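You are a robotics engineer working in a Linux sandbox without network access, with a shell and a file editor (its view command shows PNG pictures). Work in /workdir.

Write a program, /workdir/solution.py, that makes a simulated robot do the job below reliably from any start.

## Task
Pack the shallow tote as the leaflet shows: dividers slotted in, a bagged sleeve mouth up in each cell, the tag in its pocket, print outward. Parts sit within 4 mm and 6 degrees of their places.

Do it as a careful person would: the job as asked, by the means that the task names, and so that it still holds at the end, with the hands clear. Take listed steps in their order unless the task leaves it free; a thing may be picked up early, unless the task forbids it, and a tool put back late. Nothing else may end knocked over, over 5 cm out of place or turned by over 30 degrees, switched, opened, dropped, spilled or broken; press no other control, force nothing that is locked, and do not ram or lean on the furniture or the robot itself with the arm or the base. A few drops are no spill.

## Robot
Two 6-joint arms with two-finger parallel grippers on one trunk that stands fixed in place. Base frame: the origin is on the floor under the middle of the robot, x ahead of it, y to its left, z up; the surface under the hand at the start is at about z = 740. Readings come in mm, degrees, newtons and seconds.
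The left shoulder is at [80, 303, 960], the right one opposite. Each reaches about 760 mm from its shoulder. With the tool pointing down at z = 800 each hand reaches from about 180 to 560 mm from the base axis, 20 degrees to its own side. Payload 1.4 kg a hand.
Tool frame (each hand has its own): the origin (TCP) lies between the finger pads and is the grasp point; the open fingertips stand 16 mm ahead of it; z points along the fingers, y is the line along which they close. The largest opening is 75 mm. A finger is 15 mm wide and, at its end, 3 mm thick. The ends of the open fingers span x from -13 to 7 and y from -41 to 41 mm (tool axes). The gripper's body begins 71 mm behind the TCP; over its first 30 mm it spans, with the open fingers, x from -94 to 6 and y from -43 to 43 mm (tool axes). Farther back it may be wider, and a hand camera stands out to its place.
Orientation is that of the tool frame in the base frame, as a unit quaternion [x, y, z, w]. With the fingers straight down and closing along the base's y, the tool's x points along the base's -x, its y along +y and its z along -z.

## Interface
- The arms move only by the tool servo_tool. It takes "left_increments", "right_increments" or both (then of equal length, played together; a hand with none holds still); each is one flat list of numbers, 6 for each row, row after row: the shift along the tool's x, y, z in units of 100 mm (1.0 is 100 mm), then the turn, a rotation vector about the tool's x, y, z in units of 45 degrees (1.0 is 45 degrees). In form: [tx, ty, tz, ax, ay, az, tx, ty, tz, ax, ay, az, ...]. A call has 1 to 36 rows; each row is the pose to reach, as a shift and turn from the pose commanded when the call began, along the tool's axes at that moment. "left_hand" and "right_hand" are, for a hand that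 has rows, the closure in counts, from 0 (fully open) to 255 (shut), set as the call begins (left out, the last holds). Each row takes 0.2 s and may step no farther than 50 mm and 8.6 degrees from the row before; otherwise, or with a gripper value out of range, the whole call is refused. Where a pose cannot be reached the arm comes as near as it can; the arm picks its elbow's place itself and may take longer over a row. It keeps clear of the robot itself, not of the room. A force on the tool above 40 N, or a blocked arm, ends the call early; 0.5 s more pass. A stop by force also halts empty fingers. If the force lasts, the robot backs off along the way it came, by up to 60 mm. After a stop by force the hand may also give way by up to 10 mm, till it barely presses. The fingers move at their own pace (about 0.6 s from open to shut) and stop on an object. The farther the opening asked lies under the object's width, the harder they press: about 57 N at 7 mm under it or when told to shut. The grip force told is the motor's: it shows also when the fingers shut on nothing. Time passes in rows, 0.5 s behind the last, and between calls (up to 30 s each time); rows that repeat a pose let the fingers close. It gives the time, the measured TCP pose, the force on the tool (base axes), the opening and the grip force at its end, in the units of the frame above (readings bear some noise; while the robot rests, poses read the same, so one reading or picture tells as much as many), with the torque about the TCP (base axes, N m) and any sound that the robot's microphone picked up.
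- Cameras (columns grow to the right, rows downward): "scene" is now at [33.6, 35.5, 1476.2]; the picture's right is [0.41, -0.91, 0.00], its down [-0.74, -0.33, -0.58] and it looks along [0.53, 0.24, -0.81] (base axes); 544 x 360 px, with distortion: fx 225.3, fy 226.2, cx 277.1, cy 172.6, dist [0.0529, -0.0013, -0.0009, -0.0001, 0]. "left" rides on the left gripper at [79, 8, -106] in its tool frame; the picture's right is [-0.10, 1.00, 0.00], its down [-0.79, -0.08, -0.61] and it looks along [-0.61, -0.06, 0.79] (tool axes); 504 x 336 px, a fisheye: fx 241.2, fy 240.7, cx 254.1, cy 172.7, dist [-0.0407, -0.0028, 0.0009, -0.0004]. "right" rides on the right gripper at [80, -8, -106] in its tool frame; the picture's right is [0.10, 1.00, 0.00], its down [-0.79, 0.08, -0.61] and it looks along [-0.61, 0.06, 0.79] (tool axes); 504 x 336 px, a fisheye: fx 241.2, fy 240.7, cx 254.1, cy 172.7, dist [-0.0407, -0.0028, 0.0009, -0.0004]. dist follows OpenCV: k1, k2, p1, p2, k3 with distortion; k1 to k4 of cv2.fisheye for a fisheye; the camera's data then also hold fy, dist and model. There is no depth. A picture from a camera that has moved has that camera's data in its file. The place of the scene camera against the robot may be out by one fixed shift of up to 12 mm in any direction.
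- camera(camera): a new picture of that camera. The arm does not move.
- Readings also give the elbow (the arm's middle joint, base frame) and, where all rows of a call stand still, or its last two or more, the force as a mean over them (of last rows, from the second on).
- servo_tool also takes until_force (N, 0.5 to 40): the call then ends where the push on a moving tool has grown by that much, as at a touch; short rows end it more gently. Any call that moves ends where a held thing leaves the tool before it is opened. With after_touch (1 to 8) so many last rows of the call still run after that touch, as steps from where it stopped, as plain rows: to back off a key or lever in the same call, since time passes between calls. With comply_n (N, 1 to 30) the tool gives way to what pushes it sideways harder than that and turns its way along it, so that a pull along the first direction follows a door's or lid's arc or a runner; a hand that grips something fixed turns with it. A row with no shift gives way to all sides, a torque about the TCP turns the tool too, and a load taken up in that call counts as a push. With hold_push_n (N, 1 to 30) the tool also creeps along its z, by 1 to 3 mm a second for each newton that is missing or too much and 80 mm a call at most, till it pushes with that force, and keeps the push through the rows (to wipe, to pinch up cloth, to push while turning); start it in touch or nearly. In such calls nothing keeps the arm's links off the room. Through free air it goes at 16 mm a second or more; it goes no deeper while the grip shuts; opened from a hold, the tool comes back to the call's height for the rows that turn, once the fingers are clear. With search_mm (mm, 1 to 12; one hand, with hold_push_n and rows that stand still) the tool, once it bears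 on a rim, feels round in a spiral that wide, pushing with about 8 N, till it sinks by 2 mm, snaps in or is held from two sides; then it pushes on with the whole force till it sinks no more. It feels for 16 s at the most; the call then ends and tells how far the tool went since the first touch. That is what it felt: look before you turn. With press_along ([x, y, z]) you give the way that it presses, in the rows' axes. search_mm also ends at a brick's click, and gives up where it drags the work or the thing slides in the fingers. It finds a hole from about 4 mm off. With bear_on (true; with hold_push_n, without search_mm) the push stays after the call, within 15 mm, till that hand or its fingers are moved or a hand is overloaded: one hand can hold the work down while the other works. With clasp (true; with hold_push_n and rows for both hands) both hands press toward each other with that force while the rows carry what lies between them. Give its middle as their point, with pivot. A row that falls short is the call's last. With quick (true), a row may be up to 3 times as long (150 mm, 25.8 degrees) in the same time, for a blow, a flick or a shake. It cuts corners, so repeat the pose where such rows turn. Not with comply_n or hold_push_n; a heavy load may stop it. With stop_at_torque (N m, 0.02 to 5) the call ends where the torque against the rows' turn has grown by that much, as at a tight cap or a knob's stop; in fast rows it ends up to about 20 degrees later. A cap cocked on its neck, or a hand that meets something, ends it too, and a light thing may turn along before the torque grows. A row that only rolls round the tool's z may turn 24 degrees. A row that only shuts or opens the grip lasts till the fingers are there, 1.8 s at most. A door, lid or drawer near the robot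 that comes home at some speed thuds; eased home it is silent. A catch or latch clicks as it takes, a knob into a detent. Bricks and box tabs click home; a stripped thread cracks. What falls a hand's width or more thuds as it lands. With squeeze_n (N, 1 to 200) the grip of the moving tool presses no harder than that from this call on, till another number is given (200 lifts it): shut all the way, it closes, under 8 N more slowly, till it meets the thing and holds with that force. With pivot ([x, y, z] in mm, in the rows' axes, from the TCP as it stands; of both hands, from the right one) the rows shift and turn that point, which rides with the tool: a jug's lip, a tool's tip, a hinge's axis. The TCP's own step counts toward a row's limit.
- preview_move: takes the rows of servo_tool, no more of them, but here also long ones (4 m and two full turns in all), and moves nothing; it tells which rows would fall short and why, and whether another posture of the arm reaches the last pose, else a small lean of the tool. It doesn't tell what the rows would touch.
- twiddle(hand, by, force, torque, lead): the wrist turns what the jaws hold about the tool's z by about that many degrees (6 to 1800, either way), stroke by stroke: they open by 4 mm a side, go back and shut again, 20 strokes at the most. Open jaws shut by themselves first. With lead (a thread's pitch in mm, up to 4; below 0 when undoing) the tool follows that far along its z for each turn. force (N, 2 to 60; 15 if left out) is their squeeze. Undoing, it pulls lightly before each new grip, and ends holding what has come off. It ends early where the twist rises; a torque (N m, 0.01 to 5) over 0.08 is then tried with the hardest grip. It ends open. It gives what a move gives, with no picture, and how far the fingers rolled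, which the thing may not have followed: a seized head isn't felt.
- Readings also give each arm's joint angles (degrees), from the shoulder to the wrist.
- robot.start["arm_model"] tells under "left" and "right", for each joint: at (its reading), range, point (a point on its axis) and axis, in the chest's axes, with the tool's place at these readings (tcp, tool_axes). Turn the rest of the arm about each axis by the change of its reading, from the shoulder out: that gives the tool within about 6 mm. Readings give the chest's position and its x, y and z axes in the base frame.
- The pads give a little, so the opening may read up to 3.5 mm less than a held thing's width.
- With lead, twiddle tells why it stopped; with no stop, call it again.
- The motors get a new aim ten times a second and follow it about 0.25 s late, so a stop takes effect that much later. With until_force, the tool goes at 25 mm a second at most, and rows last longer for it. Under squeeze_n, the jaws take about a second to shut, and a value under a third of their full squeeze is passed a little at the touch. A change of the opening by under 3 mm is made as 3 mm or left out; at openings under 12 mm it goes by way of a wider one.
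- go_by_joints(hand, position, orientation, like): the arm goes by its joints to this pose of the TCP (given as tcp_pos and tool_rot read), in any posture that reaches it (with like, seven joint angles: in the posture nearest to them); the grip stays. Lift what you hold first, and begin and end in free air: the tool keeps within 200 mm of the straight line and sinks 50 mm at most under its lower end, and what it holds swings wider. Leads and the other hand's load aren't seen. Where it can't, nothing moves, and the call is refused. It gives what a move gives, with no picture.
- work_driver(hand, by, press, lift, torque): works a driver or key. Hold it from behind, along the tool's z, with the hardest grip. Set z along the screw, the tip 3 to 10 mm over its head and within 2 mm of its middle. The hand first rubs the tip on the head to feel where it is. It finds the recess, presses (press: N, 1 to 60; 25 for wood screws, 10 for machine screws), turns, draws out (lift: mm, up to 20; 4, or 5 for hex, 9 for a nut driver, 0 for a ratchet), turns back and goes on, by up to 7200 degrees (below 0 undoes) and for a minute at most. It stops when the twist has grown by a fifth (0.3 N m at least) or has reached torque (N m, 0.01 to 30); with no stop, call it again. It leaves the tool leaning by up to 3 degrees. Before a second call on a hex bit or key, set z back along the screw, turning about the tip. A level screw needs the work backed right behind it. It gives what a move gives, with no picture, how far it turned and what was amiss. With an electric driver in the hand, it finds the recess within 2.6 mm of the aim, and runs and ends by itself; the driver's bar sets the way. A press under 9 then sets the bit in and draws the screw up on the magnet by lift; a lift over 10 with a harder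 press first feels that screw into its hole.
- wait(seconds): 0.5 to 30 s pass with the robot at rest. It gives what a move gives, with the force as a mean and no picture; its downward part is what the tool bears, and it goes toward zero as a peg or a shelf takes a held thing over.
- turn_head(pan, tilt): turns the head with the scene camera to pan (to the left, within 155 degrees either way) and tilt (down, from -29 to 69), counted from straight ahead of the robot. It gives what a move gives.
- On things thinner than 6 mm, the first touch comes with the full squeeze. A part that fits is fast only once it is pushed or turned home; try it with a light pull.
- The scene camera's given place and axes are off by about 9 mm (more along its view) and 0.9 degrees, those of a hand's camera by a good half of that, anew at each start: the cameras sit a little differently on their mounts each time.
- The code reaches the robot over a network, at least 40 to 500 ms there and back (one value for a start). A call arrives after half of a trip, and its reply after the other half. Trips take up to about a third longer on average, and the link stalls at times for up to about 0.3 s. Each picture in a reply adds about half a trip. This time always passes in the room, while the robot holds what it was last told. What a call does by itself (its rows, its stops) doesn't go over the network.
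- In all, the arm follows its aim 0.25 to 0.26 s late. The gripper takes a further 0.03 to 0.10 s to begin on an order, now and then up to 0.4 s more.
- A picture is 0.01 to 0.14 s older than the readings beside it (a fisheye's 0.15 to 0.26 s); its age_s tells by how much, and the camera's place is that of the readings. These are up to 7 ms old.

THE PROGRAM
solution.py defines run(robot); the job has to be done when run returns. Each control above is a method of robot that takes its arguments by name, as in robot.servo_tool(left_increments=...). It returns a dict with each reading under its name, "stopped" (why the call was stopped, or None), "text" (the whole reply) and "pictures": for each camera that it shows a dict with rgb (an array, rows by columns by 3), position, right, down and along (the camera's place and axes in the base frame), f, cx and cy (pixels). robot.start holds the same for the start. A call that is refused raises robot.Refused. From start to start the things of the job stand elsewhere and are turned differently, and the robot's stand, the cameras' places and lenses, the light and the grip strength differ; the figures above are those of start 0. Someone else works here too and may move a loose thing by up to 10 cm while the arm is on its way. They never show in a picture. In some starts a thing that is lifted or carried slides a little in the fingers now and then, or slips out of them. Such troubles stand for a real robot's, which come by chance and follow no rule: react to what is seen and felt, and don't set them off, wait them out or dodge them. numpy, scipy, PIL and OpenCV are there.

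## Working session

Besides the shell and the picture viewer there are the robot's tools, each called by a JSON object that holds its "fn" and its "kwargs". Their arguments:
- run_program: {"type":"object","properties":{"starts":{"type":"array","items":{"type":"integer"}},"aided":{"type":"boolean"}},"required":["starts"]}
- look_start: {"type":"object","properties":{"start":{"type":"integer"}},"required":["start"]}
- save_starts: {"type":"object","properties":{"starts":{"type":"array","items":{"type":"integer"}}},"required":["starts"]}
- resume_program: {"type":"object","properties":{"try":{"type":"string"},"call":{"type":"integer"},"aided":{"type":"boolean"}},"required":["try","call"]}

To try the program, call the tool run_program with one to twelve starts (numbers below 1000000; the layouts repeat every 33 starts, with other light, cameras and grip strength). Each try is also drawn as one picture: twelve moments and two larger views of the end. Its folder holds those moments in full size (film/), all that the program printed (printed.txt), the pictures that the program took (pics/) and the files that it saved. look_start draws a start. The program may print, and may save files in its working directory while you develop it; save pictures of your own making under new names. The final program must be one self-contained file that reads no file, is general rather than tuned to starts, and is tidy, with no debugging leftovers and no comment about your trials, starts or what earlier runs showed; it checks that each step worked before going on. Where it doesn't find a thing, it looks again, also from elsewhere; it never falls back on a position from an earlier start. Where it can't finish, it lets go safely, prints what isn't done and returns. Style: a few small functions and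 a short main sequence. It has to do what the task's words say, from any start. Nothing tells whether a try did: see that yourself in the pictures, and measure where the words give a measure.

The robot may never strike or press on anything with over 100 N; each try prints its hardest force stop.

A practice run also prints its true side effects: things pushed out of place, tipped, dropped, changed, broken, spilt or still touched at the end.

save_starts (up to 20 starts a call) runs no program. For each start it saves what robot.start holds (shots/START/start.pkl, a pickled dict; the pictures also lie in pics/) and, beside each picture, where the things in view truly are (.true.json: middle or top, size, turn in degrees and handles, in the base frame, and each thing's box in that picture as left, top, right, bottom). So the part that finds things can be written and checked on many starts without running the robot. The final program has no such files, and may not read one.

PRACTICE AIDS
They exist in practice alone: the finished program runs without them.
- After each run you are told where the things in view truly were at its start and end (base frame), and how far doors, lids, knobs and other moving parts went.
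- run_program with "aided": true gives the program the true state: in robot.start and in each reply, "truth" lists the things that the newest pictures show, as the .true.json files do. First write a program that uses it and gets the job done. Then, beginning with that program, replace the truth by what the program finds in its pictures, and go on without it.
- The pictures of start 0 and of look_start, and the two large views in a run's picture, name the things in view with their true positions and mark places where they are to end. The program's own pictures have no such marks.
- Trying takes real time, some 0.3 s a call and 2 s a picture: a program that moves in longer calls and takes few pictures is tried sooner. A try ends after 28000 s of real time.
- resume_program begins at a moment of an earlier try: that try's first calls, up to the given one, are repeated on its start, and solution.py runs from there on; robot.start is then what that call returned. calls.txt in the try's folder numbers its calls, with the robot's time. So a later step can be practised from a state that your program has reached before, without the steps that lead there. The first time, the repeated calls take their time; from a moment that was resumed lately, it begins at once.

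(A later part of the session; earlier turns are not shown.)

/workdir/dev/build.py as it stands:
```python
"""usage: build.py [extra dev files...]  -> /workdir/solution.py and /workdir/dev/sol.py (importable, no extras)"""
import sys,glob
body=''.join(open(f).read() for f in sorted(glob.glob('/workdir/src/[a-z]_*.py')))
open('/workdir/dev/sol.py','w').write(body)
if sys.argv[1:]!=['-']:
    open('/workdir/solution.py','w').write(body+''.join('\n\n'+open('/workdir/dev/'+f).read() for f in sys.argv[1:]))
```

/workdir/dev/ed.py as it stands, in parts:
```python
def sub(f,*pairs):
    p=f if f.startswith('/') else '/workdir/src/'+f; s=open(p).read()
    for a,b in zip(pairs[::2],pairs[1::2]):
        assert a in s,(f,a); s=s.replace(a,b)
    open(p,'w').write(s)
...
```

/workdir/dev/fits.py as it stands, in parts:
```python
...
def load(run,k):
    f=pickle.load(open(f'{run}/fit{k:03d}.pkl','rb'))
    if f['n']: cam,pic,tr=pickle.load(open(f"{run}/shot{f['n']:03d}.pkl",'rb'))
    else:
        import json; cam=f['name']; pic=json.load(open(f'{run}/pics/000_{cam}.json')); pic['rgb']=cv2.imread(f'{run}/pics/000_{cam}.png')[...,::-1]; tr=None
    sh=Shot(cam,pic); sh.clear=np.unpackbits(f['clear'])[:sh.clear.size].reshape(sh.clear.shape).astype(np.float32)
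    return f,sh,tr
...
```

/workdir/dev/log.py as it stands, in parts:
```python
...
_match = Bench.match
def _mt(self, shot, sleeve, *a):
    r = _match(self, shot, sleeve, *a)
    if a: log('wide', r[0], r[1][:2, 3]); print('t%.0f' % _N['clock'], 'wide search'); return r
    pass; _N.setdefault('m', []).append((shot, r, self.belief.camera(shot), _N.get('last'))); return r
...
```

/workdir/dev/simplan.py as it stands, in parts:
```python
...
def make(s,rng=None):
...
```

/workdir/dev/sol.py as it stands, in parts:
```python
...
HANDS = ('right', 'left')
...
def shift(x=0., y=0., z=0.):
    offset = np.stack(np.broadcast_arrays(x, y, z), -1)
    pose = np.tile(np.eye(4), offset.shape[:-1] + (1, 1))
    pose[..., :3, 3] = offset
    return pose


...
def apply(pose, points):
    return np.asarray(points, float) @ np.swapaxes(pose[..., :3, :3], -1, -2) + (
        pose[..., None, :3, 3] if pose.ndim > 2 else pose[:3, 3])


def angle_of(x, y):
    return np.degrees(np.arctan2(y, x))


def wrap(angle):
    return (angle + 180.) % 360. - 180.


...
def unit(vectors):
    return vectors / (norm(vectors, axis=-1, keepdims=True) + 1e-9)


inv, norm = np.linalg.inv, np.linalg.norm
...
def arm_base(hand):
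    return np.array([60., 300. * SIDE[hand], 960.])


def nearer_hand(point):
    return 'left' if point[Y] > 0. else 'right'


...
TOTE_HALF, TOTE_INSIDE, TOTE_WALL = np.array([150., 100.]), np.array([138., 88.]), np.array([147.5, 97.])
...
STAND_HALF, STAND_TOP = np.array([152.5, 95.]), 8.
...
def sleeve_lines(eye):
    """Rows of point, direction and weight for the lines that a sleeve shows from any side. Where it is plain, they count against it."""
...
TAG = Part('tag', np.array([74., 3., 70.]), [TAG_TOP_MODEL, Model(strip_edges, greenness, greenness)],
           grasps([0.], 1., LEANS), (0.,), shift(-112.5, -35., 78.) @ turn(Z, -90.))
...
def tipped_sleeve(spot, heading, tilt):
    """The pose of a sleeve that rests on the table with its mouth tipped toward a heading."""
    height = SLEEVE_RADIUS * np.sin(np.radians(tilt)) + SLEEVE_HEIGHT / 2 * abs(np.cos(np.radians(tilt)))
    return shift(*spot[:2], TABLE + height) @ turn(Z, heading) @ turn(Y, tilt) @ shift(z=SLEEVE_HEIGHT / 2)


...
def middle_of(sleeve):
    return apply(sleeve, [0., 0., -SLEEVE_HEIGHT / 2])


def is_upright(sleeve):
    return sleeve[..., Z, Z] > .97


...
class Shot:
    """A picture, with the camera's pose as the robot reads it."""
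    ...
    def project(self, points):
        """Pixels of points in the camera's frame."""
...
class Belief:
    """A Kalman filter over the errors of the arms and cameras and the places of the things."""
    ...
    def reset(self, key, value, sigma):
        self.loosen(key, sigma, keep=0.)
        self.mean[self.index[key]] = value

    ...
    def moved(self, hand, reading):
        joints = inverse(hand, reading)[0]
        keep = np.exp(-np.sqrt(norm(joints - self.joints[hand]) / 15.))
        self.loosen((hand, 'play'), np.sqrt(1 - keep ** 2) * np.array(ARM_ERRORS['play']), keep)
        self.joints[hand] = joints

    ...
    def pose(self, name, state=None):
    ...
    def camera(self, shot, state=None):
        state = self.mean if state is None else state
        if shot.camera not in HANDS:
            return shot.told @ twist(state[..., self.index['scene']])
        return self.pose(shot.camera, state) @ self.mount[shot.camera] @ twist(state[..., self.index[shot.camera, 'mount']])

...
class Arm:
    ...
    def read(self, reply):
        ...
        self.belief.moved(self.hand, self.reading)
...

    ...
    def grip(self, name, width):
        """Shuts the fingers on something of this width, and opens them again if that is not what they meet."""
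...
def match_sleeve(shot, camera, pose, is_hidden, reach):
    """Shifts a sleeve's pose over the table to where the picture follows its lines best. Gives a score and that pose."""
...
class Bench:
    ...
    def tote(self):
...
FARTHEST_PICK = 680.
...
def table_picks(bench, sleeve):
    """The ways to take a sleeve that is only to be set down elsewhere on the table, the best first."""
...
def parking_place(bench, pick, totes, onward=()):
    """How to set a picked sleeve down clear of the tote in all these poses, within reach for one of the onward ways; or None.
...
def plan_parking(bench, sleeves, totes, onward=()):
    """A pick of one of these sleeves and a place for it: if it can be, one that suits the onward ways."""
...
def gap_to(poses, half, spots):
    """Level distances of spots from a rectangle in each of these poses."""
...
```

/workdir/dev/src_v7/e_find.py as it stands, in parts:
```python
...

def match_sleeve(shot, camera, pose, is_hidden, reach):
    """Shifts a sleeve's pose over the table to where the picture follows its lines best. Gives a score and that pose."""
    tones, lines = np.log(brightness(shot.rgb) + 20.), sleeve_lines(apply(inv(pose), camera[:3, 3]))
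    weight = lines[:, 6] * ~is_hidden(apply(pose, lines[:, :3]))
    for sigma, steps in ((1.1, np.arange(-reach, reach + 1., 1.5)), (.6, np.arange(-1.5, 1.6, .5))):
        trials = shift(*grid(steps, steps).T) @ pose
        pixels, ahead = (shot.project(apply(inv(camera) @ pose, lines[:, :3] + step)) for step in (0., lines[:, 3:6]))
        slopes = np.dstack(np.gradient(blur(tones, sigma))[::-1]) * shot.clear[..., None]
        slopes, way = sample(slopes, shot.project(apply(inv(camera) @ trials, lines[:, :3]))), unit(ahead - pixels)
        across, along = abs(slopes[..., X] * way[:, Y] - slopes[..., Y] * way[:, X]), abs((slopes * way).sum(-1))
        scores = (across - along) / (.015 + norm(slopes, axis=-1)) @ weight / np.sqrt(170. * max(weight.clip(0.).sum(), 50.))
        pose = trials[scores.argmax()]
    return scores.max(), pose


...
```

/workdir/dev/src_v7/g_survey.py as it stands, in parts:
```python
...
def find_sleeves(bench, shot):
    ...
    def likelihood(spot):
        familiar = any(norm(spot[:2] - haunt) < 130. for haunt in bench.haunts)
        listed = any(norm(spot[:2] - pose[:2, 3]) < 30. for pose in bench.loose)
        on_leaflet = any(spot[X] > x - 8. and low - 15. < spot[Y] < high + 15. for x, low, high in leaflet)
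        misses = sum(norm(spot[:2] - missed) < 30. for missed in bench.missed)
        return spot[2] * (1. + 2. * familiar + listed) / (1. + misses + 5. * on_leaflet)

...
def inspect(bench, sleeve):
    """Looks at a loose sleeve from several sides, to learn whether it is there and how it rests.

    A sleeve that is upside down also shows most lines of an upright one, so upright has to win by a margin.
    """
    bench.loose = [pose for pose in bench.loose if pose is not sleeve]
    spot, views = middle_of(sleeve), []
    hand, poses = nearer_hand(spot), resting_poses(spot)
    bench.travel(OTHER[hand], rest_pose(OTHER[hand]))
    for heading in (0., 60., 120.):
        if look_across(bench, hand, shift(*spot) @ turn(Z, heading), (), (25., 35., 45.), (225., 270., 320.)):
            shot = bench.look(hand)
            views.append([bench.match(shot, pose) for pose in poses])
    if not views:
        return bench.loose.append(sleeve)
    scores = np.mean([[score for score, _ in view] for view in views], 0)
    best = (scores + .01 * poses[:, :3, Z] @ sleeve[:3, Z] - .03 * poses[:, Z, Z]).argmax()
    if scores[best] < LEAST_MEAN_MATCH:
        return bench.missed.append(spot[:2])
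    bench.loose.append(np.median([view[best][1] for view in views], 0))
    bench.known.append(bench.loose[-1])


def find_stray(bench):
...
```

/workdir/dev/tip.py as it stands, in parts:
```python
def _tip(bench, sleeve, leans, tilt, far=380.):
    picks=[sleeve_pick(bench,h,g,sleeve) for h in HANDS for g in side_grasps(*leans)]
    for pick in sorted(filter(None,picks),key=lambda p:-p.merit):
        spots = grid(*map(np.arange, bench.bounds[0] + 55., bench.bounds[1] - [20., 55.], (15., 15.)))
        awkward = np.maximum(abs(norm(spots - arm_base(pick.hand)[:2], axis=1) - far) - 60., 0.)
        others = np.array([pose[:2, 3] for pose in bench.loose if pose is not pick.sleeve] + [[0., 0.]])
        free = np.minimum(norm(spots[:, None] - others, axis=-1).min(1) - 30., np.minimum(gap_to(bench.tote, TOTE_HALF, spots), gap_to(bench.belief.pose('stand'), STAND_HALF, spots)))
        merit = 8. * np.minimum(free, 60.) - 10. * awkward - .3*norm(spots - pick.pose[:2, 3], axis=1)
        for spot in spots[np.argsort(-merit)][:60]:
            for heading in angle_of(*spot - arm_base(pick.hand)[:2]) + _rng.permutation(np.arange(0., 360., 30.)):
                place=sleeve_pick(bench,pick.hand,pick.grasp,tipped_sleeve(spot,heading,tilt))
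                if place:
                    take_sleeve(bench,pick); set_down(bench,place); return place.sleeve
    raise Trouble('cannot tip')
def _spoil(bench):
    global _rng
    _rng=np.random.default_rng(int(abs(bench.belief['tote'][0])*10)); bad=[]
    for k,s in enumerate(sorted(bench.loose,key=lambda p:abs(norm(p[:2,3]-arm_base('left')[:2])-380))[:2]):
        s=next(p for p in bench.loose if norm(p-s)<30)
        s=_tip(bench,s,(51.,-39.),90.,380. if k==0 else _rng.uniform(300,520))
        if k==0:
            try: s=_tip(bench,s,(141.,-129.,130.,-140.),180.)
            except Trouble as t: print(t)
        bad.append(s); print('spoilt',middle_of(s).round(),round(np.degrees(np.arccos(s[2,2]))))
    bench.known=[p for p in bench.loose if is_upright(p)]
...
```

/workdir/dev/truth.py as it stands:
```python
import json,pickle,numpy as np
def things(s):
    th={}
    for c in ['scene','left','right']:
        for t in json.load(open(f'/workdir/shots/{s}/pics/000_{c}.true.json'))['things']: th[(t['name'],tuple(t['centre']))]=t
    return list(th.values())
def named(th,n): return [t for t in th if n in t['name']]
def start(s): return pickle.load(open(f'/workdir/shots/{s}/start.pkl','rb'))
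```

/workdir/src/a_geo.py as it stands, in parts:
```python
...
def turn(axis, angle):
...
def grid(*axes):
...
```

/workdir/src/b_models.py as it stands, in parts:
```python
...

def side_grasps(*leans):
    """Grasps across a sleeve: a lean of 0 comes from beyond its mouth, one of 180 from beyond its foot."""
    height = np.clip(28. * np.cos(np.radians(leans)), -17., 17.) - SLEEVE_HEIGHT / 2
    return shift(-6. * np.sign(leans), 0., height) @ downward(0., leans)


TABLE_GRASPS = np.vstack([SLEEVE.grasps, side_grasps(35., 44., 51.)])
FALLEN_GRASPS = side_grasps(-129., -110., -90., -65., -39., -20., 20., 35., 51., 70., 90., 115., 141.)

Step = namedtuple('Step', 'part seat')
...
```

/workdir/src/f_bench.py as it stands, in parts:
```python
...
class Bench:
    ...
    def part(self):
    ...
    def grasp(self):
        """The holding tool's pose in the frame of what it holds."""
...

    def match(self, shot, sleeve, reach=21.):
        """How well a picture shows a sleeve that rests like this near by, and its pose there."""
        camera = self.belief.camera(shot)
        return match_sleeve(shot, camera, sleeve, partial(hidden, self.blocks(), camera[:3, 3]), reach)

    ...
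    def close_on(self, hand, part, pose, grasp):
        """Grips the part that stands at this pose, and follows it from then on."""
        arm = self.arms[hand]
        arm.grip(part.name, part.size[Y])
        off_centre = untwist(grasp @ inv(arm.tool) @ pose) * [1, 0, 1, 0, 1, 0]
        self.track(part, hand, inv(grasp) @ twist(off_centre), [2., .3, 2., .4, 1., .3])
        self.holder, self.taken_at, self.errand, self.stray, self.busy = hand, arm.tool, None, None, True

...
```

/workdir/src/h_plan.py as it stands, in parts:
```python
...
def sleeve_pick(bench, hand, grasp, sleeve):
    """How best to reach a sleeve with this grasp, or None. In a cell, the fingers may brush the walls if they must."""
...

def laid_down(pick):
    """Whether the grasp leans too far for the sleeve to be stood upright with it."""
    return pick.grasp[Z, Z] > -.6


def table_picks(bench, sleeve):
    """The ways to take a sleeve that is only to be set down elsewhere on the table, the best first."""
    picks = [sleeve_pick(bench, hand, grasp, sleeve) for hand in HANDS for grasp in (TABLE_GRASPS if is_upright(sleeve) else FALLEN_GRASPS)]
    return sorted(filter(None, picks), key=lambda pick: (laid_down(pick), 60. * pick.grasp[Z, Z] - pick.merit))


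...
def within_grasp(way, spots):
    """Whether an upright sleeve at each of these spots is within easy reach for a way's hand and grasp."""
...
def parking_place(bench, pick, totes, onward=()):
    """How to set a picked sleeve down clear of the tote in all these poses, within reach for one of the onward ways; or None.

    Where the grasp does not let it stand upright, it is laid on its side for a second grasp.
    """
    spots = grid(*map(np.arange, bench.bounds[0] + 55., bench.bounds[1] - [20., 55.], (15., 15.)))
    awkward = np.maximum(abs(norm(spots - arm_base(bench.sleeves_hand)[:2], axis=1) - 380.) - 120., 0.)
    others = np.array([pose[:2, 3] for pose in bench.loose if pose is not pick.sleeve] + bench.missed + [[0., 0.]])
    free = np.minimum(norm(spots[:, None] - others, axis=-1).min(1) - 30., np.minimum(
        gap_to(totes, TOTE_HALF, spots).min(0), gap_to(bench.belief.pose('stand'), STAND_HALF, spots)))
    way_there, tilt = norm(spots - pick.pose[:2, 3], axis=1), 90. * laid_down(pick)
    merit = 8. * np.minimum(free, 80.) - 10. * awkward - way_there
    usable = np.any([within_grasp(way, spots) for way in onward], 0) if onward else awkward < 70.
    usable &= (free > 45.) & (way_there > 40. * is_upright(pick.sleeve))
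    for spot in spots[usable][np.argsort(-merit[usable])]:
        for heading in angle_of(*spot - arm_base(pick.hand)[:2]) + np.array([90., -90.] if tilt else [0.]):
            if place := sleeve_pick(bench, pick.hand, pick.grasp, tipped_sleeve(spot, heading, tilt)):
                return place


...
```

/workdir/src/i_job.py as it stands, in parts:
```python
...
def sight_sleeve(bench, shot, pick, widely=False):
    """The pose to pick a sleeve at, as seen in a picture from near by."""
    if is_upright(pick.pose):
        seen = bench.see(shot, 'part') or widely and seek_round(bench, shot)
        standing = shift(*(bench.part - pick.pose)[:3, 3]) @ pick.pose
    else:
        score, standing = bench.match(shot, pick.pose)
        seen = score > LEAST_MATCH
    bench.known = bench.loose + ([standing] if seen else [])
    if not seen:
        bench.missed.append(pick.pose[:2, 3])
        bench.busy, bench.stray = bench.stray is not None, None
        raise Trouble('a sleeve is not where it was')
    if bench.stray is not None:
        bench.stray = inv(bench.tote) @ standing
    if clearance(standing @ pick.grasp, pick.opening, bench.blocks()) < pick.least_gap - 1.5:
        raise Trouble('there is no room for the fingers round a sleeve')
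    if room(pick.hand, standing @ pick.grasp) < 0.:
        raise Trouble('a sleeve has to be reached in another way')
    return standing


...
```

```bash
cd /workdir; python dev/build.py - ; cat > /tmp/ray.py <<'E'
import sys,glob,pickle; sys.path.insert(0,'/workdir/dev')
from sol import *
np.set_printoptions(precision=1,suppress=True,linewidth=200)
def match3(shot,camera,pose,reach=21.,depths=np.arange(-18.,19.,3.)):
    res=[]
    for d in depths:
        s,p=match_sleeve(shot,camera,shift(*d*unit(middle_of(pose)-camera[:3,3]))@pose,lambda x:np.zeros(len(x),bool),1.5)
        res.append((s,p))
    return res
S2=[];S3=[]
for f in sorted(glob.glob('/workdir/runs/0[34]*/views.pkl')):
    V=pickle.load(open(f,'rb')); groups={}
    for v in V: groups.setdefault(v['pose'].tobytes(),[]).append(v)
    for g in groups.values():
        P=g[0]['pose']
        if abs(P[2,2])>.3 or len(g)!=3 or not g[0]['truth']: continue
        tr=[t for v in g for t in v['truth'] if 'sleeve' in t['name']]
        if not tr: continue
        t=min(tr,key=lambda t:norm(t['centre']-middle_of(P)))
        if norm(t['centre']-middle_of(P))>30: continue
        a=[];b=[];ds=[]
        for v in g:
            sh=Shot(v['cam'],v['picture']); sh.clear=np.unpackbits(v['clear'])[:sh.clear.size].reshape(sh.clear.shape).astype(np.float32)
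            s,p=match_sleeve(sh,v['camera'],P,lambda x:np.zeros(len(x),bool),21.)
            r=match3(sh,v['camera'],p); k=np.argmax([x[0] for x in r])
            a.append(middle_of(p)-t['centre']); b.append(middle_of(r[k][1])-t['centre']); ds.append((round(s,2),round(r[k][0],2),3*k-18))
        a=np.array(a);b=np.array(b); S2.append(norm(a.std(0)));S3.append(norm(b.std(0)))
        print(f[14:27],'xy',a.mean(0),'%.1f'%S2[-1],'3d',b.mean(0),'%.1f'%S3[-1],[(float(x),float(y),int(z)) for x,y,z in ds])
print(np.median(S2),np.median(S3))
E
python /tmp/ray.py
```

```text
039_start16/v xy [-4.   4.3  0. ] 4.1 3d [-4.6  4.9  0.7] 5.2 [(0.49, 0.47, 0), (0.39, 0.4, -3), (0.48, 0.48, 0)]
039_start16/v xy [ 1.2 -4.7  0. ] 2.5 3d [ 0.4 -3.6  0.7] 3.4 [(0.49, 0.48, 0), (0.4, 0.42, -6), (0.46, 0.47, 3)]
039_start16/v xy [-5.3  3.3  0. ] 3.4 3d [-5.   3.6 -1.4] 1.9 [(0.51, 0.54, 3), (0.45, 0.47, 3), (0.46, 0.46, 0)]
039_start16/v xy [ 3.2 -4.5  0. ] 1.7 3d [ 2.9 -3.5  1.3] 2.8 [(0.48, 0.49, -3), (0.43, 0.45, -3), (0.45, 0.45, 0)]
039_start16/v xy [-4.2  6.   0. ] 3.3 3d [-4.3  6.  -0.7] 2.9 [(0.52, 0.52, 3), (0.4, 0.4, 3), (0.39, 0.39, -3)]
039_start16/v xy [ 4.2 -3.3  0. ] 2.1 3d [ 2.8 -1.1  2.5] 4.5 [(0.47, 0.47, -6), (0.42, 0.44, -6), (0.43, 0.43, 0)]
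039_start16/v xy [ 4.5 -3.7  0. ] 1.6 3d [ 3.4 -2.4  1.9] 3.0 [(0.47, 0.49, -3), (0.4, 0.44, -6), (0.43, 0.43, 0)]
039_start16/v xy [ 4.  -4.8  0. ] 1.4 3d [ 3.3 -3.   1.9] 3.5 [(0.47, 0.49, -6), (0.4, 0.42, -3), (0.46, 0.46, 0)]
039_start16/v xy [ 3.3 -5.   0. ] 2.3 3d [ 2.3 -3.3  2.6] 3.8 [(0.47, 0.49, -6), (0.42, 0.45, -6), (0.42, 0.42, 0)]
039_start16/v xy [ 3.3 -5.7  0. ] 1.1 3d [ 1.8 -2.4  2.5] 4.6 [(0.45, 0.45, -6), (0.41, 0.44, -6), (0.47, 0.47, 0)]
039_start28/v xy [2.2 2.5 0. ] 2.1 3d [ 2.9  2.6 -2.1] 2.5 [(0.5, 0.52, 3), (0.34, 0.36, 6), (0.44, 0.44, 0)]
039_start28/v xy [-0.8  2.7  0. ] 2.5 3d [-2.1  4.3 -2.9] 3.4 [(0.46, 0.47, 3), (0.43, 0.45, 9), (0.37, 0.36, 0)]
039_start28/v xy [2. 4. 0.] 2.1 3d [0.5 4.6 1.4] 4.3 [(0.48, 0.48, 0), (0.33, 0.35, -6), (0.45, 0.45, 0)]
039_start28/v xy [-1.8  3.3  0. ] 5.0 3d [-0.3  2.8 -2.1] 3.9 [(0.42, 0.42, 0), (0.48, 0.5, 6), (0.5, 0.5, 3)]
039_start28/v xy [2.2 2.8 0. ] 1.6 3d [ 3.5  2.6 -2.1] 2.6 [(0.49, 0.5, 3), (0.33, 0.33, 6), (0.45, 0.44, 0)]
039_start28/v xy [-2.8  5.7  0. ] 3.8 3d [-3.9  7.   0.7] 5.8 [(0.48, 0.48, 3), (0.36, 0.37, -6), (0.43, 0.43, 0)]
039_start28/v xy [1.2 3.3 0. ] 2.7 3d [ 1.   4.4 -0.7] 3.9 [(0.46, 0.47, 3), (0.37, 0.39, -3), (0.43, 0.43, 3)]
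039_start28/v xy [1.2 4.3 0. ] 4.9 3d [ 0.6  6.6 -1.4] 6.3 [(0.48, 0.49, 6), (0.35, 0.36, -3), (0.41, 0.42, 3)]
040_start16/v xy [-4.3  5.3  0. ] 2.9 3d [-4.4  4.4  0. ] 2.9 [(0.52, 0.52, 0), (0.53, 0.55, 3), (0.4, 0.41, -3)]
040_start16/v xy [ 0.5 -6.7  0. ] 2.1 3d [-1.2 -8.   0.8] 4.7 [(0.49, 0.5, 6), (0.52, 0.57, -6), (0.45, 0.46, -3)]
040_start21/v xy [-7.2  2.5  0. ] 3.8 3d [-7.5  2.9 -1.4] 3.8 [(0.46, 0.48, 3), (0.32, 0.35, 6), (0.39, 0.41, -3)]
040_start21/v xy [-7.2  7.5  0. ] 3.0 3d [-4.4  7.6 -3.5] 3.3 [(0.48, 0.49, 3), (0.43, 0.44, 9), (0.43, 0.43, 3)]
040_start21/v xy [-8.3  6.3  0. ] 3.1 3d [-6.   5.1 -3.6] 5.5 [(0.43, 0.45, 6), (0.36, 0.37, 12), (0.41, 0.41, -3)]
040_start28/v xy [3.5 3.7 0. ] 1.2 3d [2.1 4.6 0.7] 2.6 [(0.43, 0.45, 3), (0.38, 0.4, -3), (0.45, 0.45, -3)]
040_start28/v xy [-4.3  3.5  0. ] 4.4 3d [-1.8  4.5 -4.2] 5.1 [(0.45, 0.46, 3), (0.51, 0.53, 6), (0.42, 0.43, 9)]
040_start28/v xy [ 1.2 -5.   0. ] 1.4 3d [ 0.6 -4.6  0.7] 1.1 [(0.5, 0.5, 0), (0.38, 0.39, -3), (0.46, 0.46, 0)]
040_start5/vi xy [ 0.3 -4.3  0. ] 3.3 3d [-0.6 -7.6 -0.7] 9.9 [(0.42, 0.43, 3), (0.38, 0.43, 12), (0.37, 0.39, -12)]
040_start5/vi xy [-1.7 -9.5  0. ] 3.5 3d [ 0.1 -9.1 -4.3] 3.2 [(0.46, 0.49, 6), (0.42, 0.48, 9), (0.43, 0.42, 3)]
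040_start5/vi xy [-0.7 -5.   0. ] 3.4 3d [-4.6 -7.9  4.3] 9.4 [(0.41, 0.42, -3), (0.49, 0.51, 0), (0.32, 0.37, -15)]
040_start5/vi xy [ -1.7 -10.5   0. ] 3.5 3d [ -1.7 -10.2  -1.4] 2.9 [(0.47, 0.47, 3), (0.37, 0.37, 3), (0.38, 0.38, 0)]
040_start5/vi xy [ 0.3 -6.   0. ] 3.2 3d [-0.5 -4.6 -0.1] 4.2 [(0.45, 0.48, 6), (0.51, 0.51, -3), (0.39, 0.39, -3)]
040_start5/vi xy [-2.7 -5.8  0. ] 5.2 3d [-2.3 -6.5  0.7] 5.2 [(0.42, 0.42, 0), (0.48, 0.49, 0), (0.31, 0.34, -3)]
040_start5/vi xy [-2.  -6.3  0. ] 4.7 3d [ 0.5 -6.3 -5.1] 3.1 [(0.39, 0.43, 6), (0.45, 0.5, 12), (0.39, 0.41, 3)]
043_start144/ xy [-15.7   6.8   0. ] 1.6 3d [-15.    6.4  -1.4] 5.1 [(0.43, 0.44, 3), (0.39, 0.4, 6), (0.38, 0.39, -3)]
043_start149/ xy [  5.8 -12.3   0. ] 0.5 3d [  6.1 -12.1  -0. ] 2.6 [(0.49, 0.5, -3), (0.51, 0.51, 3), (0.4, 0.4, 0)]
043_start149/ xy [  3.7 -12.2   0. ] 1.1 3d [  6.8 -13.2  -4.4] 2.0 [(0.44, 0.5, 9), (0.46, 0.46, 3), (0.33, 0.34, 6)]
043_start149/ xy [  2.7 -13.    0. ] 1.2 3d [  5.6 -14.3  -3.6] 2.5 [(0.4, 0.45, 9), (0.34, 0.35, 3), (0.32, 0.33, 3)]
2.7284509239574835 3.4509517714159865
```

```bash
cd /workdir; cat > /tmp/ray2.py <<'E'
import sys,glob,pickle; sys.path.insert(0,'/workdir/dev')
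from sol import *
np.set_printoptions(precision=1,suppress=True,linewidth=200)
R='/workdir/runs/043_start149/'
V=pickle.load(open(R+'views.pkl','rb')); P=V[0]['pose']
cam,p,t=pickle.load(open(R+'shot288.pkl','rb')); sh=Shot(cam,p)
f=pickle.load(open(R+'fit253.pkl','rb'))
st=pickle.load(open(glob.glob('/workdir/shots/*/start.pkl')[0],'rb'))
b=Belief(st); b.mean=f['mean']; b.joints=f['joints']
b.moved('left',sh.told@inv(b.mount['left'])); camera=b.camera(sh)
print(camera[:3,3],camera[:3,2],middle_of(P),P[:3,2],[x['centre'] for x in t if 'tote' in x['name']],f['tote'][:3,3])
s,q=match_sleeve(sh,camera,P,lambda x:np.zeros(len(x),bool),21.); print(s,middle_of(q))
for d in np.arange(-21.,22.,3.):
    s,r=match_sleeve(sh,camera,shift(*d*unit(middle_of(q)-camera[:3,3]))@q,lambda x:np.zeros(len(x),bool),1.5); print(d,round(s,3),middle_of(r))
im=cv2.resize(p['rgb'][...,::-1].copy(),None,fx=3,fy=3,interpolation=cv2.INTER_CUBIC)
L=sleeve_lines(apply(inv(q),camera[:3,3]))
for (u,v),w in zip(sh.project(apply(inv(camera)@q,L[:,:3])),L[:,6]): cv2.circle(im,(int(3*u+1),int(3*v+1)),1,(0,255,0) if w>0 else (0,0,255),-1)
cv2.imwrite('/tmp/a.png',im[:600,400:1000])
E
python /tmp/ray2.py
```

```text
[603.  453.2 834.8] [-0. -1. -0.] [598. 302. 764.] [0. 1. 0.] [[432.0, 52.0, 770.0], [349.0, -330.0, 783.0], [775.0, 116.0, 873.0]] [437.9  41.4 740. ]
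0.4465641978958141 [598.  315.5 764. ]
-21.0 0.147 [601.7 337.2 773.6]
-18.0 0.209 [601.6 334.5 772.2]
-15.0 0.227 [601.5 331.8 770.9]
-12.0 0.222 [599.9 323.7 769.5]
-9.0 0.25 [598.8 326.5 768.1]
-6.0 0.304 [598.2 322.3 766.7]
-3.0 0.379 [597.6 318.2 765.4]
0.0 0.434 [598.  315.5 764. ]
3.0 0.433 [596.4 312.8 762.6]
6.0 0.464 [597.3 307.7 761.3]
9.0 0.483 [596.7 305.  759.9]
12.0 0.47 [597.1 301.8 758.5]
15.0 0.454 [598.  299.2 757.1]
18.0 0.428 [597.9 296.5 755.8]
21.0 0.389 [598.3 294.8 754.4]
```

View /tmp/a.png

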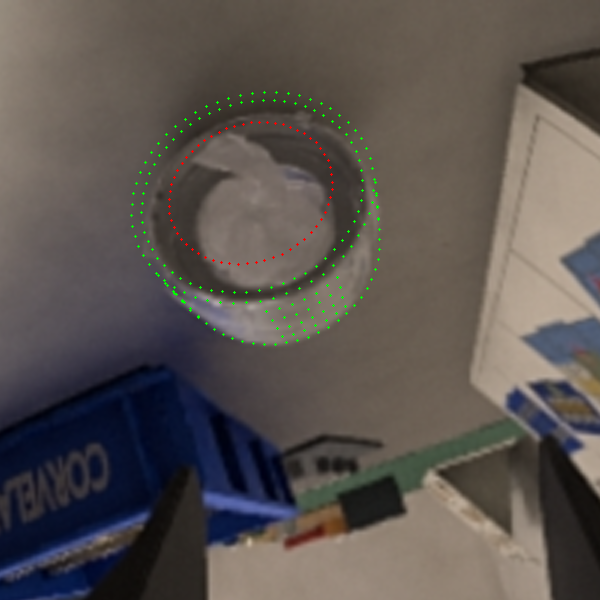

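```bash
cd /workdir; cp -r src dev/src_v8a; cat dev/ed.py; cat > /tmp/e.py <<'E'
import sys; sys.path.insert(0,'/workdir/dev')
from ed import *
sub('e_find.py','''def match_sleeve(shot, camera, pose, is_hidden, reach):
    """Shifts a sleeve's pose over the table to where the picture follows its lines best. Gives a score and that pose."""
''','''def match_sleeve(shot, camera, pose, is_hidden, reach, depth):
    """Shifts a sleeve's pose over the table to where the picture follows its lines best. Gives a score and that pose.

    By its size in the picture, the sleeve may be taken as nearer or farther than the table's height tells, by up to depth.
    """
''','''    for sigma, steps in ((1.1, np.arange(-reach, reach + 1., 1.5)), (.6, np.arange(-1.5, 1.6, .5))):
        trials = shift(*grid(steps, steps).T) @ pose
''','''    ray, level = unit(middle_of(pose) - camera[:3, 3]), pose[Z, 3]
    for sigma, far, step, deep in [(1.1, reach, 1.5, 0.)] + [(.8, 4.5, 1.5, depth)] * (depth > 0.) + [(.6, 1.5, .5, 0.)]:
        steps = np.arange(-far, far + step / 2, step)
        moves = grid(steps, steps, np.arange(-deep, deep + 1., 3.))
        trials = shift(*(moves @ np.vstack([np.eye(3)[:2], ray])).T) @ pose
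''','''        pose = trials[scores.argmax()]
    return scores.max(), pose
''','''        pose = trials[(scores - 1.5e-4 * moves[:, Z] ** 2).argmax()]
    return scores.max(), shift(z=level - pose[Z, 3]) @ pose
''')
sub('f_bench.py','def match(self, shot, sleeve, reach=21.):','def match(self, shot, sleeve, reach=21., depth=0.):',
'camera[:3, 3]), reach)','camera[:3, 3]), reach, depth)')
sub('i_job.py','score, standing = bench.match(shot, pick.pose)','score, standing = bench.match(shot, pick.pose, depth=15.)')
sub('b_models.py','''def side_grasps(*leans):
''','''def side_grasps(leans, farthest_from_middle):
''','''np.radians(leans)), -17., 17.) -''','''np.radians(leans)), -farthest_from_middle, farthest_from_middle) -''',
'''side_grasps(35., 44., 51.)])
FALLEN_GRASPS = side_grasps(-129., -110., -90., -65., -39., -20., 20., 35., 51., 70., 90., 115., 141.)
''','''side_grasps([35., 44., 51.], 17.)])
END_TO_END_GRASPS = side_grasps([90.], 0.) @ turn(Z, [-90., 90.])
FALLEN_GRASPS = np.vstack([side_grasps([-129., -110., -90., -65., -39., -20., 20., 35., 51., 70., 90., 115., 141.], 12.), END_TO_END_GRASPS])
''')
sub('f_bench.py','arm.grip(part.name, part.size[Y])','arm.grip(part.name, part.size[abs(grasp[:3, Y]).argmax()])')
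sub('g_survey.py','/ (1. + misses + 5. * on_leaflet)','/ ((1. + misses) ** 2 + 5. * on_leaflet)',
'''    bench.known.append(bench.loose[-1])
''','''    bench.known.append(bench.loose[-1])
    bench.haunts.append(spot[:2])
''')
E
python /tmp/e.py; sed -i 's/side_grasps(\*leans)/side_grasps(list(leans),17.)/' dev/tip.py
sed -i 's/^def _mt(self, shot, sleeve, \*a):/def _mt(self, shot, sleeve, *a, **k):/; s/    r = _match(self, shot, sleeve, \*a)$/    r = _match(self, shot, sleeve, *a, **k)\n    if k: log("sight", round(r[0], 2), middle_of(sleeve).round(), "->", middle_of(r[1]).round(), "flat", middle_of(_match(self, shot, sleeve)[1]).round())/' dev/log.py
python dev/build.py -; sed -n 1,200p dev/simplan.py | head -90; grep -n "^def grid" -A6 src/a_geo.py; grep -n "^def turn" -A8 src/a_geo.py
```

```text
def sub(f,*pairs):
    p=f if f.startswith('/') else '/workdir/src/'+f; s=open(p).read()
    for a,b in zip(pairs[::2],pairs[1::2]):
        assert a in s,(f,a); s=s.replace(a,b)
    open(p,'w').write(s)
def between(f,a,b,new):
    p=f if f.startswith('/') else '/workdir/src/'+f; s=open(p).read(); i=s.index(a); j=s.index(b,i+1) if b else len(s)
    open(p,'w').write(s[:i]+new+s[j:])
"""Offline walk through the planner. usage: simplan.py first last [perturb seed]"""
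import sys,time; sys.path.insert(0,'/workdir/dev')
import sol; from sol import *
import truth; from data import L
np.set_printoptions(precision=0,suppress=True,linewidth=200)
import pickle; BACKS=pickle.load(open("/workdir/dev/backs.pkl","rb"))
class R: pass
OUT=[]
def make(s,rng=None):
    r=R(); r.start=truth.start(s); b=Bench(r); l=L[s]
    b.belief.reset('tote',l['tote'],[1,1,1]); b.belief.reset('stand',l['stand'],[1,1,1]); b.loose=[upright_sleeve(p) for p in l['sleeves']]
    c=apply(b.tote,outline(TOTE_HALF))[:,0]; near=min(c.min(),apply(b.belief.pose('stand'),outline(STAND_HALF))[:,0].min(),min(p[0,3] for p in b.loose)-24)
    b.sleeves_hand='left' if l['stand'][1]<l['tote'][1] else 'right'; ys=[p[1,3] for p in b.loose]+list(apply(b.belief.pose('stand'),outline(STAND_HALF))[:,1]); mid=(min(ys)+max(ys))/2
    b.bounds=np.array([[max([f for f in (140,185,232,280,330) if f<near+4]),mid-560],[max(c.max(),BACKS[s]-25),mid+560]])
    if rng is not None:
        for _ in range(200):
            t=np.array(l['tote'])+rng.uniform(-1,1,3)*[70,70,12]; T=on_table(t)
            if standing_room(b,T).min()>-12 and gap_to(T,TOTE_HALF,np.array(b.loose)[:,:2,3]).min()>30: b.belief.reset('tote',t,[1,1,1]); break
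    return b
def park(b,spots,totes,onward=()):
    pick,place=plan_parking(b,spots,totes,onward)
    b.loose=[p for p in b.loose if p is not pick.sleeve]+[shift(*np.random.default_rng(len(OUT)).normal(size=2)*4)@place.sleeve]; return f'P{pick.hand[0]}{np.degrees(np.arccos(-pick.grasp[0,0])):.0f}'
def walk(b,rng):
    out=OUT; out.clear()
    when=rng.integers(0,26) if sys.argv[3:] else -1
    while b.todo:
        if len(b.placed)==when:
            for _ in range(200):
                t=b.belief['tote']+rng.uniform(-1,1,3)*[70,70,12]; T=on_table(t)
                if standing_room(b,T).min()>-12 and (not b.loose or gap_to(T,TOTE_HALF,np.array(b.loose)[:,:2,3]).min()>30): b.belief.reset('tote',t,[1,1,1]); out.append('!'); break
        for k in range(12):
            if in_reach(b,0,b.tote[None],ENOUGH_ROOM)[0] and not hemmed_in(b): break
            d=plan_drag(b); hit=sleeves_in_the_way(b,d.whole_path).any(0)
            if hit.any(): out.append(park(b,[p for p,h in zip(b.loose,hit) if h],d.whole_path))
            else:
                e=d.totes[-1]; t=np.r_[e[:2,3],angle_of(*e[:2,0])]; old=b.belief['tote']; b.belief.reset('tote',t+rng.normal(size=3)*[3,3,1.5],[1,1,1])
                out.append(f'D{d.hand[0]}{len(d.totes)}({t[0]-old[0]:.0f},{t[1]-old[1]:.0f},{wrap(t[2]-old[2]):.0f})')
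        else: raise Trouble('drag loop '+' '.join(out))
        if b.todo[0].part is SLEEVE:
            if sys.argv[3:] and rng.random()<.2:
                for _ in range(100):
                    i=rng.integers(len(b.loose)); q=b.loose[i][:2,3]+rng.uniform(-100,100,2)*.8
                    if q[0]>b.bounds[0][0]+30 and q[0]<b.bounds[1][0]+40 and norm(q-arm_base('left')[:2])<670 and gap_to(b.tote,TOTE_HALF,q[None])[0]>30 and gap_to(b.belief.pose('stand'),STAND_HALF,q[None])[0]>30 and all(norm(q-o[:2,3])>55 for j,o in enumerate(b.loose) if j!=i): b.loose[i]=upright_sleeve(q); out.append('~'); break
                if hemmed_in(b): continue
            for k in range(4):
                if p:=direct_pick(b): break
                out.append('R'+park(b,next_sleeves(b),b.tote[None],cell_ways(b)))
            else: raise Trouble('no pick '+' '.join(out))
            b.loose=[q for q in b.loose if q is not p.sleeve]; out.append('s' if p.hand=='left' else 'S')
        else: out.append('f' if ranked_ways(b)[0].hand=='right' else 'F')
        st=b.todo.pop(0); b.placed.append(st); b.in_stand=[p for p in b.in_stand if p is not st.part]
    return ' '.join(out)
if __name__=='__main__':
    for s in range(int(sys.argv[1]),int(sys.argv[2])):
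        rng=np.random.default_rng(s+100*int((sys.argv[3:] or [0])[0])); t0=time.time(); b=make(s,rng if sys.argv[3:] else None)
        try: o=walk(b,rng)
        except Trouble as t: o=f'FAIL at {len(b.placed)}: {t} {' '.join(OUT)} bounds {b.bounds.tolist()} tote {b.belief["tote"]} loose {[p[:2,3].round().tolist() for p in b.loose]}'
        print(s,o,'%.0fs'%(time.time()-t0),flush=True)
82:def grid(*axes):
83-    return np.stack(np.meshgrid(*axes, indexing='ij'), -1).reshape(-1, len(axes)).astype(float)
84-
85-
86-def slope(function, at, step=.01):
87-    """Value and Jacobian of a function that maps rows to rows."""
88-    values = function(at + step * np.eye(len(at) + 1, len(at), -1))
36:def turn(axis, angle):
37-    angle = np.radians(angle)
38-    i, j = (axis + 1) % 3, (axis + 2) % 3
39-    pose = np.tile(np.eye(4), np.shape(angle) + (1, 1))
40-    pose[..., i, i] = pose[..., j, j] = np.cos(angle)
41-    pose[..., j, i], pose[..., i, j] = np.sin(angle), -np.sin(angle)
42-    return pose
43-
44-
```

```bash
cd /workdir; cat > dev/simfall.py <<'E'
import sys; sys.path.insert(0,'/workdir/dev')
sys.argv=sys.argv+['1'] if len(sys.argv)<4 else sys.argv
from simplan import *
for s in range(int(sys.argv[1]),int(sys.argv[2])):
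  for rep in range(3):
    rng=np.random.default_rng(s*10+rep+1000*int(sys.argv[3])); b=make(s); t0=time.time()
    b.placed,b.todo=b.todo[:4],b.todo[4:]; b.in_stand=[TAG]
    keep=rng.integers(1,9); b.loose=b.loose[:keep]
    for _ in range(1000):
        q=b.loose[0][:2,3]+rng.normal(size=2)*150
        r=norm(q-arm_base(nearer_hand(q))[:2])
        if q[0]>b.bounds[0][0]+30 and q[0]<b.bounds[1][0]+10 and b.bounds[0][1]+30<q[1]<b.bounds[1][1]-30 and r<670 and gap_to(b.tote,TOTE_HALF,q[None])[0]>25 and gap_to(b.belief.pose('stand'),STAND_HALF,q[None])[0]>25 and all(norm(q-o[:2,3])>55 for o in b.loose[1:]): break
    h=rng.uniform(0,360); tilt=180. if rng.random()<.2 else 90.
    P=tipped_sleeve(q,h,tilt); b.loose=[P]+b.loose[1:]*(rep==0); out=[]
    try:
        for k in range(5):
            if is_upright(P): break
            pick,place=plan_parking(b,[P],b.tote[None])
            b.loose=[p for p in b.loose if p is not P]; P=place.sleeve; b.loose.append(P)
            out.append(pick.hand[0]+('E' if abs(pick.grasp[2,1])>.9 else '%.0f'%np.degrees(np.arccos(-pick.grasp[2,2]))))
        else: out.append('LOOP')
    except Trouble as t: out.append('FAIL')
    az=angle_of(*q-arm_base(nearer_hand(q))[:2])
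    if 'FAIL' in out or 'LOOP' in out or len(out)>2 or any('E' in o for o in out): print(s,rep,q,'r%.0f h%.0f t%.0f gap%.0f'%(r,wrap(h-az),tilt,gap_to(b.tote,TOTE_HALF,q[None])[0]),' '.join(out),'%.0fs'%(time.time()-t0),flush=True)
E
(python dev/simfall.py 0 17 1 > /tmp/f1.txt & python dev/simfall.py 17 33 1 > /tmp/f2.txt; wait); cat /tmp/f1.txt /tmp/f2.txt
```

```text
0 0 [501. 595.] r531 h39 t90 gap337 lE l51 0s
0 1 [519. 356.] r463 h29 t180 gap105 l129 l65 l51 0s
1 0 [419. 536.] r430 h-125 t90 gap351 lE l51 0s
3 0 [419. 331.] r361 h10 t180 gap40 l129 l65 l51 0s
3 1 [350. 318.] r290 h-119 t180 gap26 l129 l65 l51 0s
3 2 [546. 318.] r486 h170 t90 gap29 lE l51 0s
5 2 [580. 115.] r552 h75 t90 gap48 lE l51 0s
6 0 [ 175. -235.] r132 h5 t90 gap256 FAIL 0s
6 1 [264. 181.] r236 h61 t180 gap53 r129 l110 r110 l110 r110 LOOP 0s
6 2 [314. -59.] r350 h-8 t90 gap32 l65 lE l39 0s
7 0 [586. 340.] r527 h-71 t90 gap239 lE l51 0s
8 2 [236. 390.] r197 h91 t90 gap156 lE l51 0s
10 0 [533. 424.] r489 h-13 t90 gap226 lE l51 0s
15 2 [448. 228.] r394 h45 t90 gap113 lE l51 0s
16 2 [535. 465.] r503 h32 t90 gap402 lE l51 0s
17 2 [458. 583.] r488 h-12 t90 gap380 lE l51 0s
18 2 [513. 487.] r490 h-22 t90 gap458 lE l51 0s
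20 0 [311.   6.] r387 h116 t90 gap33 rE l90 l70 l70 l70 LOOP 0s
21 0 [481. 240.] r426 h-160 t180 gap45 l129 l65 l51 0s
22 2 [636. 390.] r583 h-12 t180 gap122 l129 lE lE lE lE LOOP 0s
25 2 [480. 637.] r539 h80 t90 gap492 lE l39 0s
28 1 [ 283. -135.] r278 h121 t90 gap101 rE l65 l65 l65 l65 LOOP 0s
29 0 [679.  74.] r659 h-179 t180 gap81 l129 lE lE lE lE LOOP 0s
30 0 [457. 623.] r512 h-15 t90 gap307 lE l39 0s
30 2 [674. 304.] r614 h51 t180 gap177 l129 lE lE lE lE LOOP 0s
31 2 [255. 366.] r206 h-154 t90 gap71 l110 l65 l51 0s
32 0 [599. 202.] r548 h53 t90 gap26 FAIL 0s
32 1 [414. 130.] r393 h22 t90 gap72 l90 l65 l51 0s
32 2 [568. 352.] r511 h19 t90 gap166 lE l51 0s
```

```bash
cd /workdir; cat > /tmp/reach.py <<'E'
import sys; sys.path.insert(0,'/workdir/dev')
from simplan import *
b=make(22); b.loose=[]; b.belief.reset('tote',[2000,0,0],[1]*3); b.belief.reset('stand',[2000,500,0],[1]*3)
print(arm_base('left'))
for r in range(160,700,40):
    row=[]
    for h in range(-180,180,30):
        P=tipped_sleeve(arm_base('left')[:2]+[r*np.cos(.3),r*np.sin(.3)],h+17,90.)
        ps=[p for p in table_picks(b,P) if p.hand=='left']
        row.append('%4s'%('-' if not ps else 'E' if abs(ps[0].grasp[2,1])>.9 else '%.0f'%(np.degrees(np.arccos(-ps[0].grasp[2,2]))*-np.sign(ps[0].grasp[0,3]))))
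    print(r,''.join(row))
E
python /tmp/reach.py
```

```text
[ 60. 300. 960.]
160 -129   E   E   E  51  51  51  51   E   E   E-129
200    E   E -39  51  51  51  51  51  51  51   E   E
240    E -90 -39  51  51  51  51  51  51  51 -39   E
280  -90 -39 -39  51  51  51  70  51  51  51 -39 -90
320  -65 -39 -39  51  51  70  70  70  51  51 -39 -39
360  -39 -39 -39  51  51  70  90  70  51  51 -39 -39
400  -39 -39 -39  51  70  90  90  90  70  51 -39 -39
440  -39 -39 -39  51   E  90  90  90   E  51 -39 -39
480  -39 -39 -39  51   E   E   E   E   E  51 -39 -39
520  -39 -39 -39 -39   E   E 115   E   E -39 -39 -39
560  -39 -39 -39   E   E   E 115   E   E   E -39 -39
600  -39 -39 -39   E   E 141 141 141   E   E -39 -39
640  -39 -39 -39   E   E 141 141 141   E   E -39 -39
680  -39 -39   -   -   - 141 141 141   -   -   - -39
```

```bash
cd /workdir; cat > /tmp/e.py <<'E'
import sys; sys.path.insert(0,'/workdir/dev')
from ed import *
sub('h_plan.py','''def laid_down(pick):
    """Whether the grasp leans too far for the sleeve to be stood upright with it."""
    return pick.grasp[Z, Z] > -.6
''','''def lays_down(grasp):
    """Whether a grasp leans too far for the sleeve to be stood upright with it."""
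    return grasp[Z, Z] > -.6


def can_be_righted(bench, sleeve):
    """Whether one grasp is enough to stand up a sleeve that lies like this."""
    return any(sleeve_pick(bench, hand, grasp, sleeve) for grasp in FALLEN_GRASPS if not lays_down(grasp) for hand in HANDS)
''','(laid_down(pick), 60.','(lays_down(pick.grasp), 60.','90. * laid_down(pick)','90. * lays_down(pick.grasp)',
'''np.array([90., -90.] if tilt else [0.]):
            if place := sleeve_pick(bench, pick.hand, pick.grasp, tipped_sleeve(spot, heading, tilt)):
                return place
''','''np.array([90., -90., 135., -135.] if tilt else [0.]):
            place = sleeve_pick(bench, pick.hand, pick.grasp, tipped_sleeve(spot, heading, tilt))
            if place and (not tilt or can_be_righted(bench, place.sleeve)):
                return place
''')
E
python /tmp/e.py; grep -n laid_down src/* dev/*.py | grep -v "^dev/sol"; python dev/build.py -; (python dev/simfall.py 0 17 1 > /tmp/f1.txt & python dev/simfall.py 17 33 1 > /tmp/f2.txt; wait); cat /tmp/f1.txt /tmp/f2.txt | grep -v "lE l[0-9]* [01]s"; (python dev/simfall.py 0 33 2 > /tmp/f1.txt & python dev/simfall.py 0 33 3 > /tmp/f2.txt; wait); cat /tmp/f1.txt /tmp/f2.txt | grep -v "[0-9] lE l[0-9]* [01]s"
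```

```text
6 0 [ 175. -235.] r132 h5 t90 gap256 FAIL 0s
6 1 [264. 181.] r236 h61 t180 gap53 FAIL 1s
20 0 [311.   6.] r387 h116 t90 gap33 rE r39 0s
28 1 [ 283. -135.] r278 h121 t90 gap101 rE l39 0s
32 0 [599. 202.] r548 h53 t90 gap26 FAIL 0s
3 0 [598. 119.] r567 h142 t90 gap46 FAIL 0s
6 1 [222. -14.] r329 h-135 t180 gap108 FAIL 1s
8 1 [279. 174.] r253 h163 t180 gap26 FAIL 0s
14 2 [385.  65.] r401 h-44 t90 gap50 rE r39 1s
21 1 [665. 214.] r611 h-146 t90 gap84 FAIL 0s
0 1 [447.  16.] r480 h152 t90 gap43 rE l39 0s
0 2 [614. 270.] r555 h-34 t90 gap36 FAIL 0s
3 1 [606.  63.] r595 h-46 t90 gap55 FAIL 0s
6 0 [288. 157.] r269 h-57 t90 gap30 FAIL 1s
6 1 [212.  -3.] r334 h96 t90 gap117 FAIL 0s
21 1 [660. 175.] r613 h10 t90 gap75 FAIL 0s
```

```bash
cd /workdir; cat > /tmp/l6.py <<'E'
import sys; sys.path.insert(0,'/workdir/dev')
from simplan import *
b=make(6); print(b.belief['tote'],b.belief['stand'],b.bounds,b.sleeves_hand); b.loose=[]
for q,h,t in (([264,181],61,180),([222,-14],-135,180),([212,-3],96,90),([288,157],-57,90)):
    az=angle_of(*q-arm_base(nearer_hand(q))[:2]); P=tipped_sleeve(np.array(q,float),h+az,t); b.loose=[P]
    ps=table_picks(b,P); print(q,[(p.hand[0],round(np.degrees(np.arccos(-p.grasp[2,2]))),parking_place(b,p,b.tote[None]) is not None) for p in ps])
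E
python /tmp/l6.py
```

```text
[421. 125.  94.] [ 400. -199.   -5.] [[ 140. -417.]
 [ 531.  703.]] left
[264, 181] [('r', 129, False)]
[222, -14] []
[212, -3] []
[288, 157] [('r', 90, False)]
```

```bash
cd /workdir; cat > /tmp/e.py <<'E'
import sys; sys.path.insert(0,'/workdir/dev')
from ed import *
sub('h_plan.py','''    usable = np.any([within_grasp(way, spots) for way in onward], 0) if onward else awkward < 70.
    usable &= (free > 45.) & (way_there > 40. * is_upright(pick.sleeve))
''','''    usable = (free > 45.) & (norm(spots - arm_base(pick.hand)[:2], axis=1) < FARTHEST_PICK)
    if is_upright(pick.sleeve):
        usable &= (way_there > 40.) & (np.any([within_grasp(way, spots) for way in onward], 0) if onward else awkward < 70.)
''')
E
python /tmp/e.py; python dev/build.py -; python /tmp/l6.py; (python dev/simfall.py 0 33 2 > /tmp/f1.txt & python dev/simfall.py 0 33 3 > /tmp/f2.txt; wait); cat /tmp/f1.txt /tmp/f2.txt | grep -v "[0-9] lE l[0-9]* [01]s"
```

```text
[421. 125.  94.] [ 400. -199.   -5.] [[ 140. -417.]
 [ 531.  703.]] left
[264, 181] [('r', 129, True)]
[222, -14] []
[212, -3] []
[288, 157] [('r', 90, True)]
3 0 [598. 119.] r567 h142 t90 gap46 FAIL 0s
8 1 [279. 174.] r253 h163 t180 gap26 FAIL 0s
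14 2 [385.  65.] r401 h-44 t90 gap50 rE r39 1s
21 1 [665. 214.] r611 h-146 t90 gap84 FAIL 0s
0 1 [447.  16.] r480 h152 t90 gap43 rE l39 0s
0 2 [614. 270.] r555 h-34 t90 gap36 FAIL 0s
3 1 [606.  63.] r595 h-46 t90 gap55 FAIL 0s
6 0 [288. 157.] r269 h-57 t90 gap30 rE l39 1s
6 1 [212.  -3.] r334 h96 t90 gap117 FAIL 0s
21 1 [660. 175.] r613 h10 t90 gap75 FAIL 0s
```

```bash
cd /workdir; python - <<'E'
s=open('dev/tip.py').read()
s=s.replace("for g in side_grasps(list(leans),17.)]","for g in (side_grasps(list(leans),17.) if leans else END_TO_END_GRASPS)]")
s=s.replace("s=_tip(bench,s,(141.,-129.,130.,-140.),180.)","s=_tip(bench,s,(),90.,640.)")
s=s.replace("_rng.permutation(np.arange(0., 360., 30.))","_rng.permutation(np.arange(0., 360., 30.) if leans else [-90.,90.,-60.,60.])")
open('dev/tip2.py','w').write(s)
E
python dev/build.py log.py tip2.py
```

```text
(no output)
```

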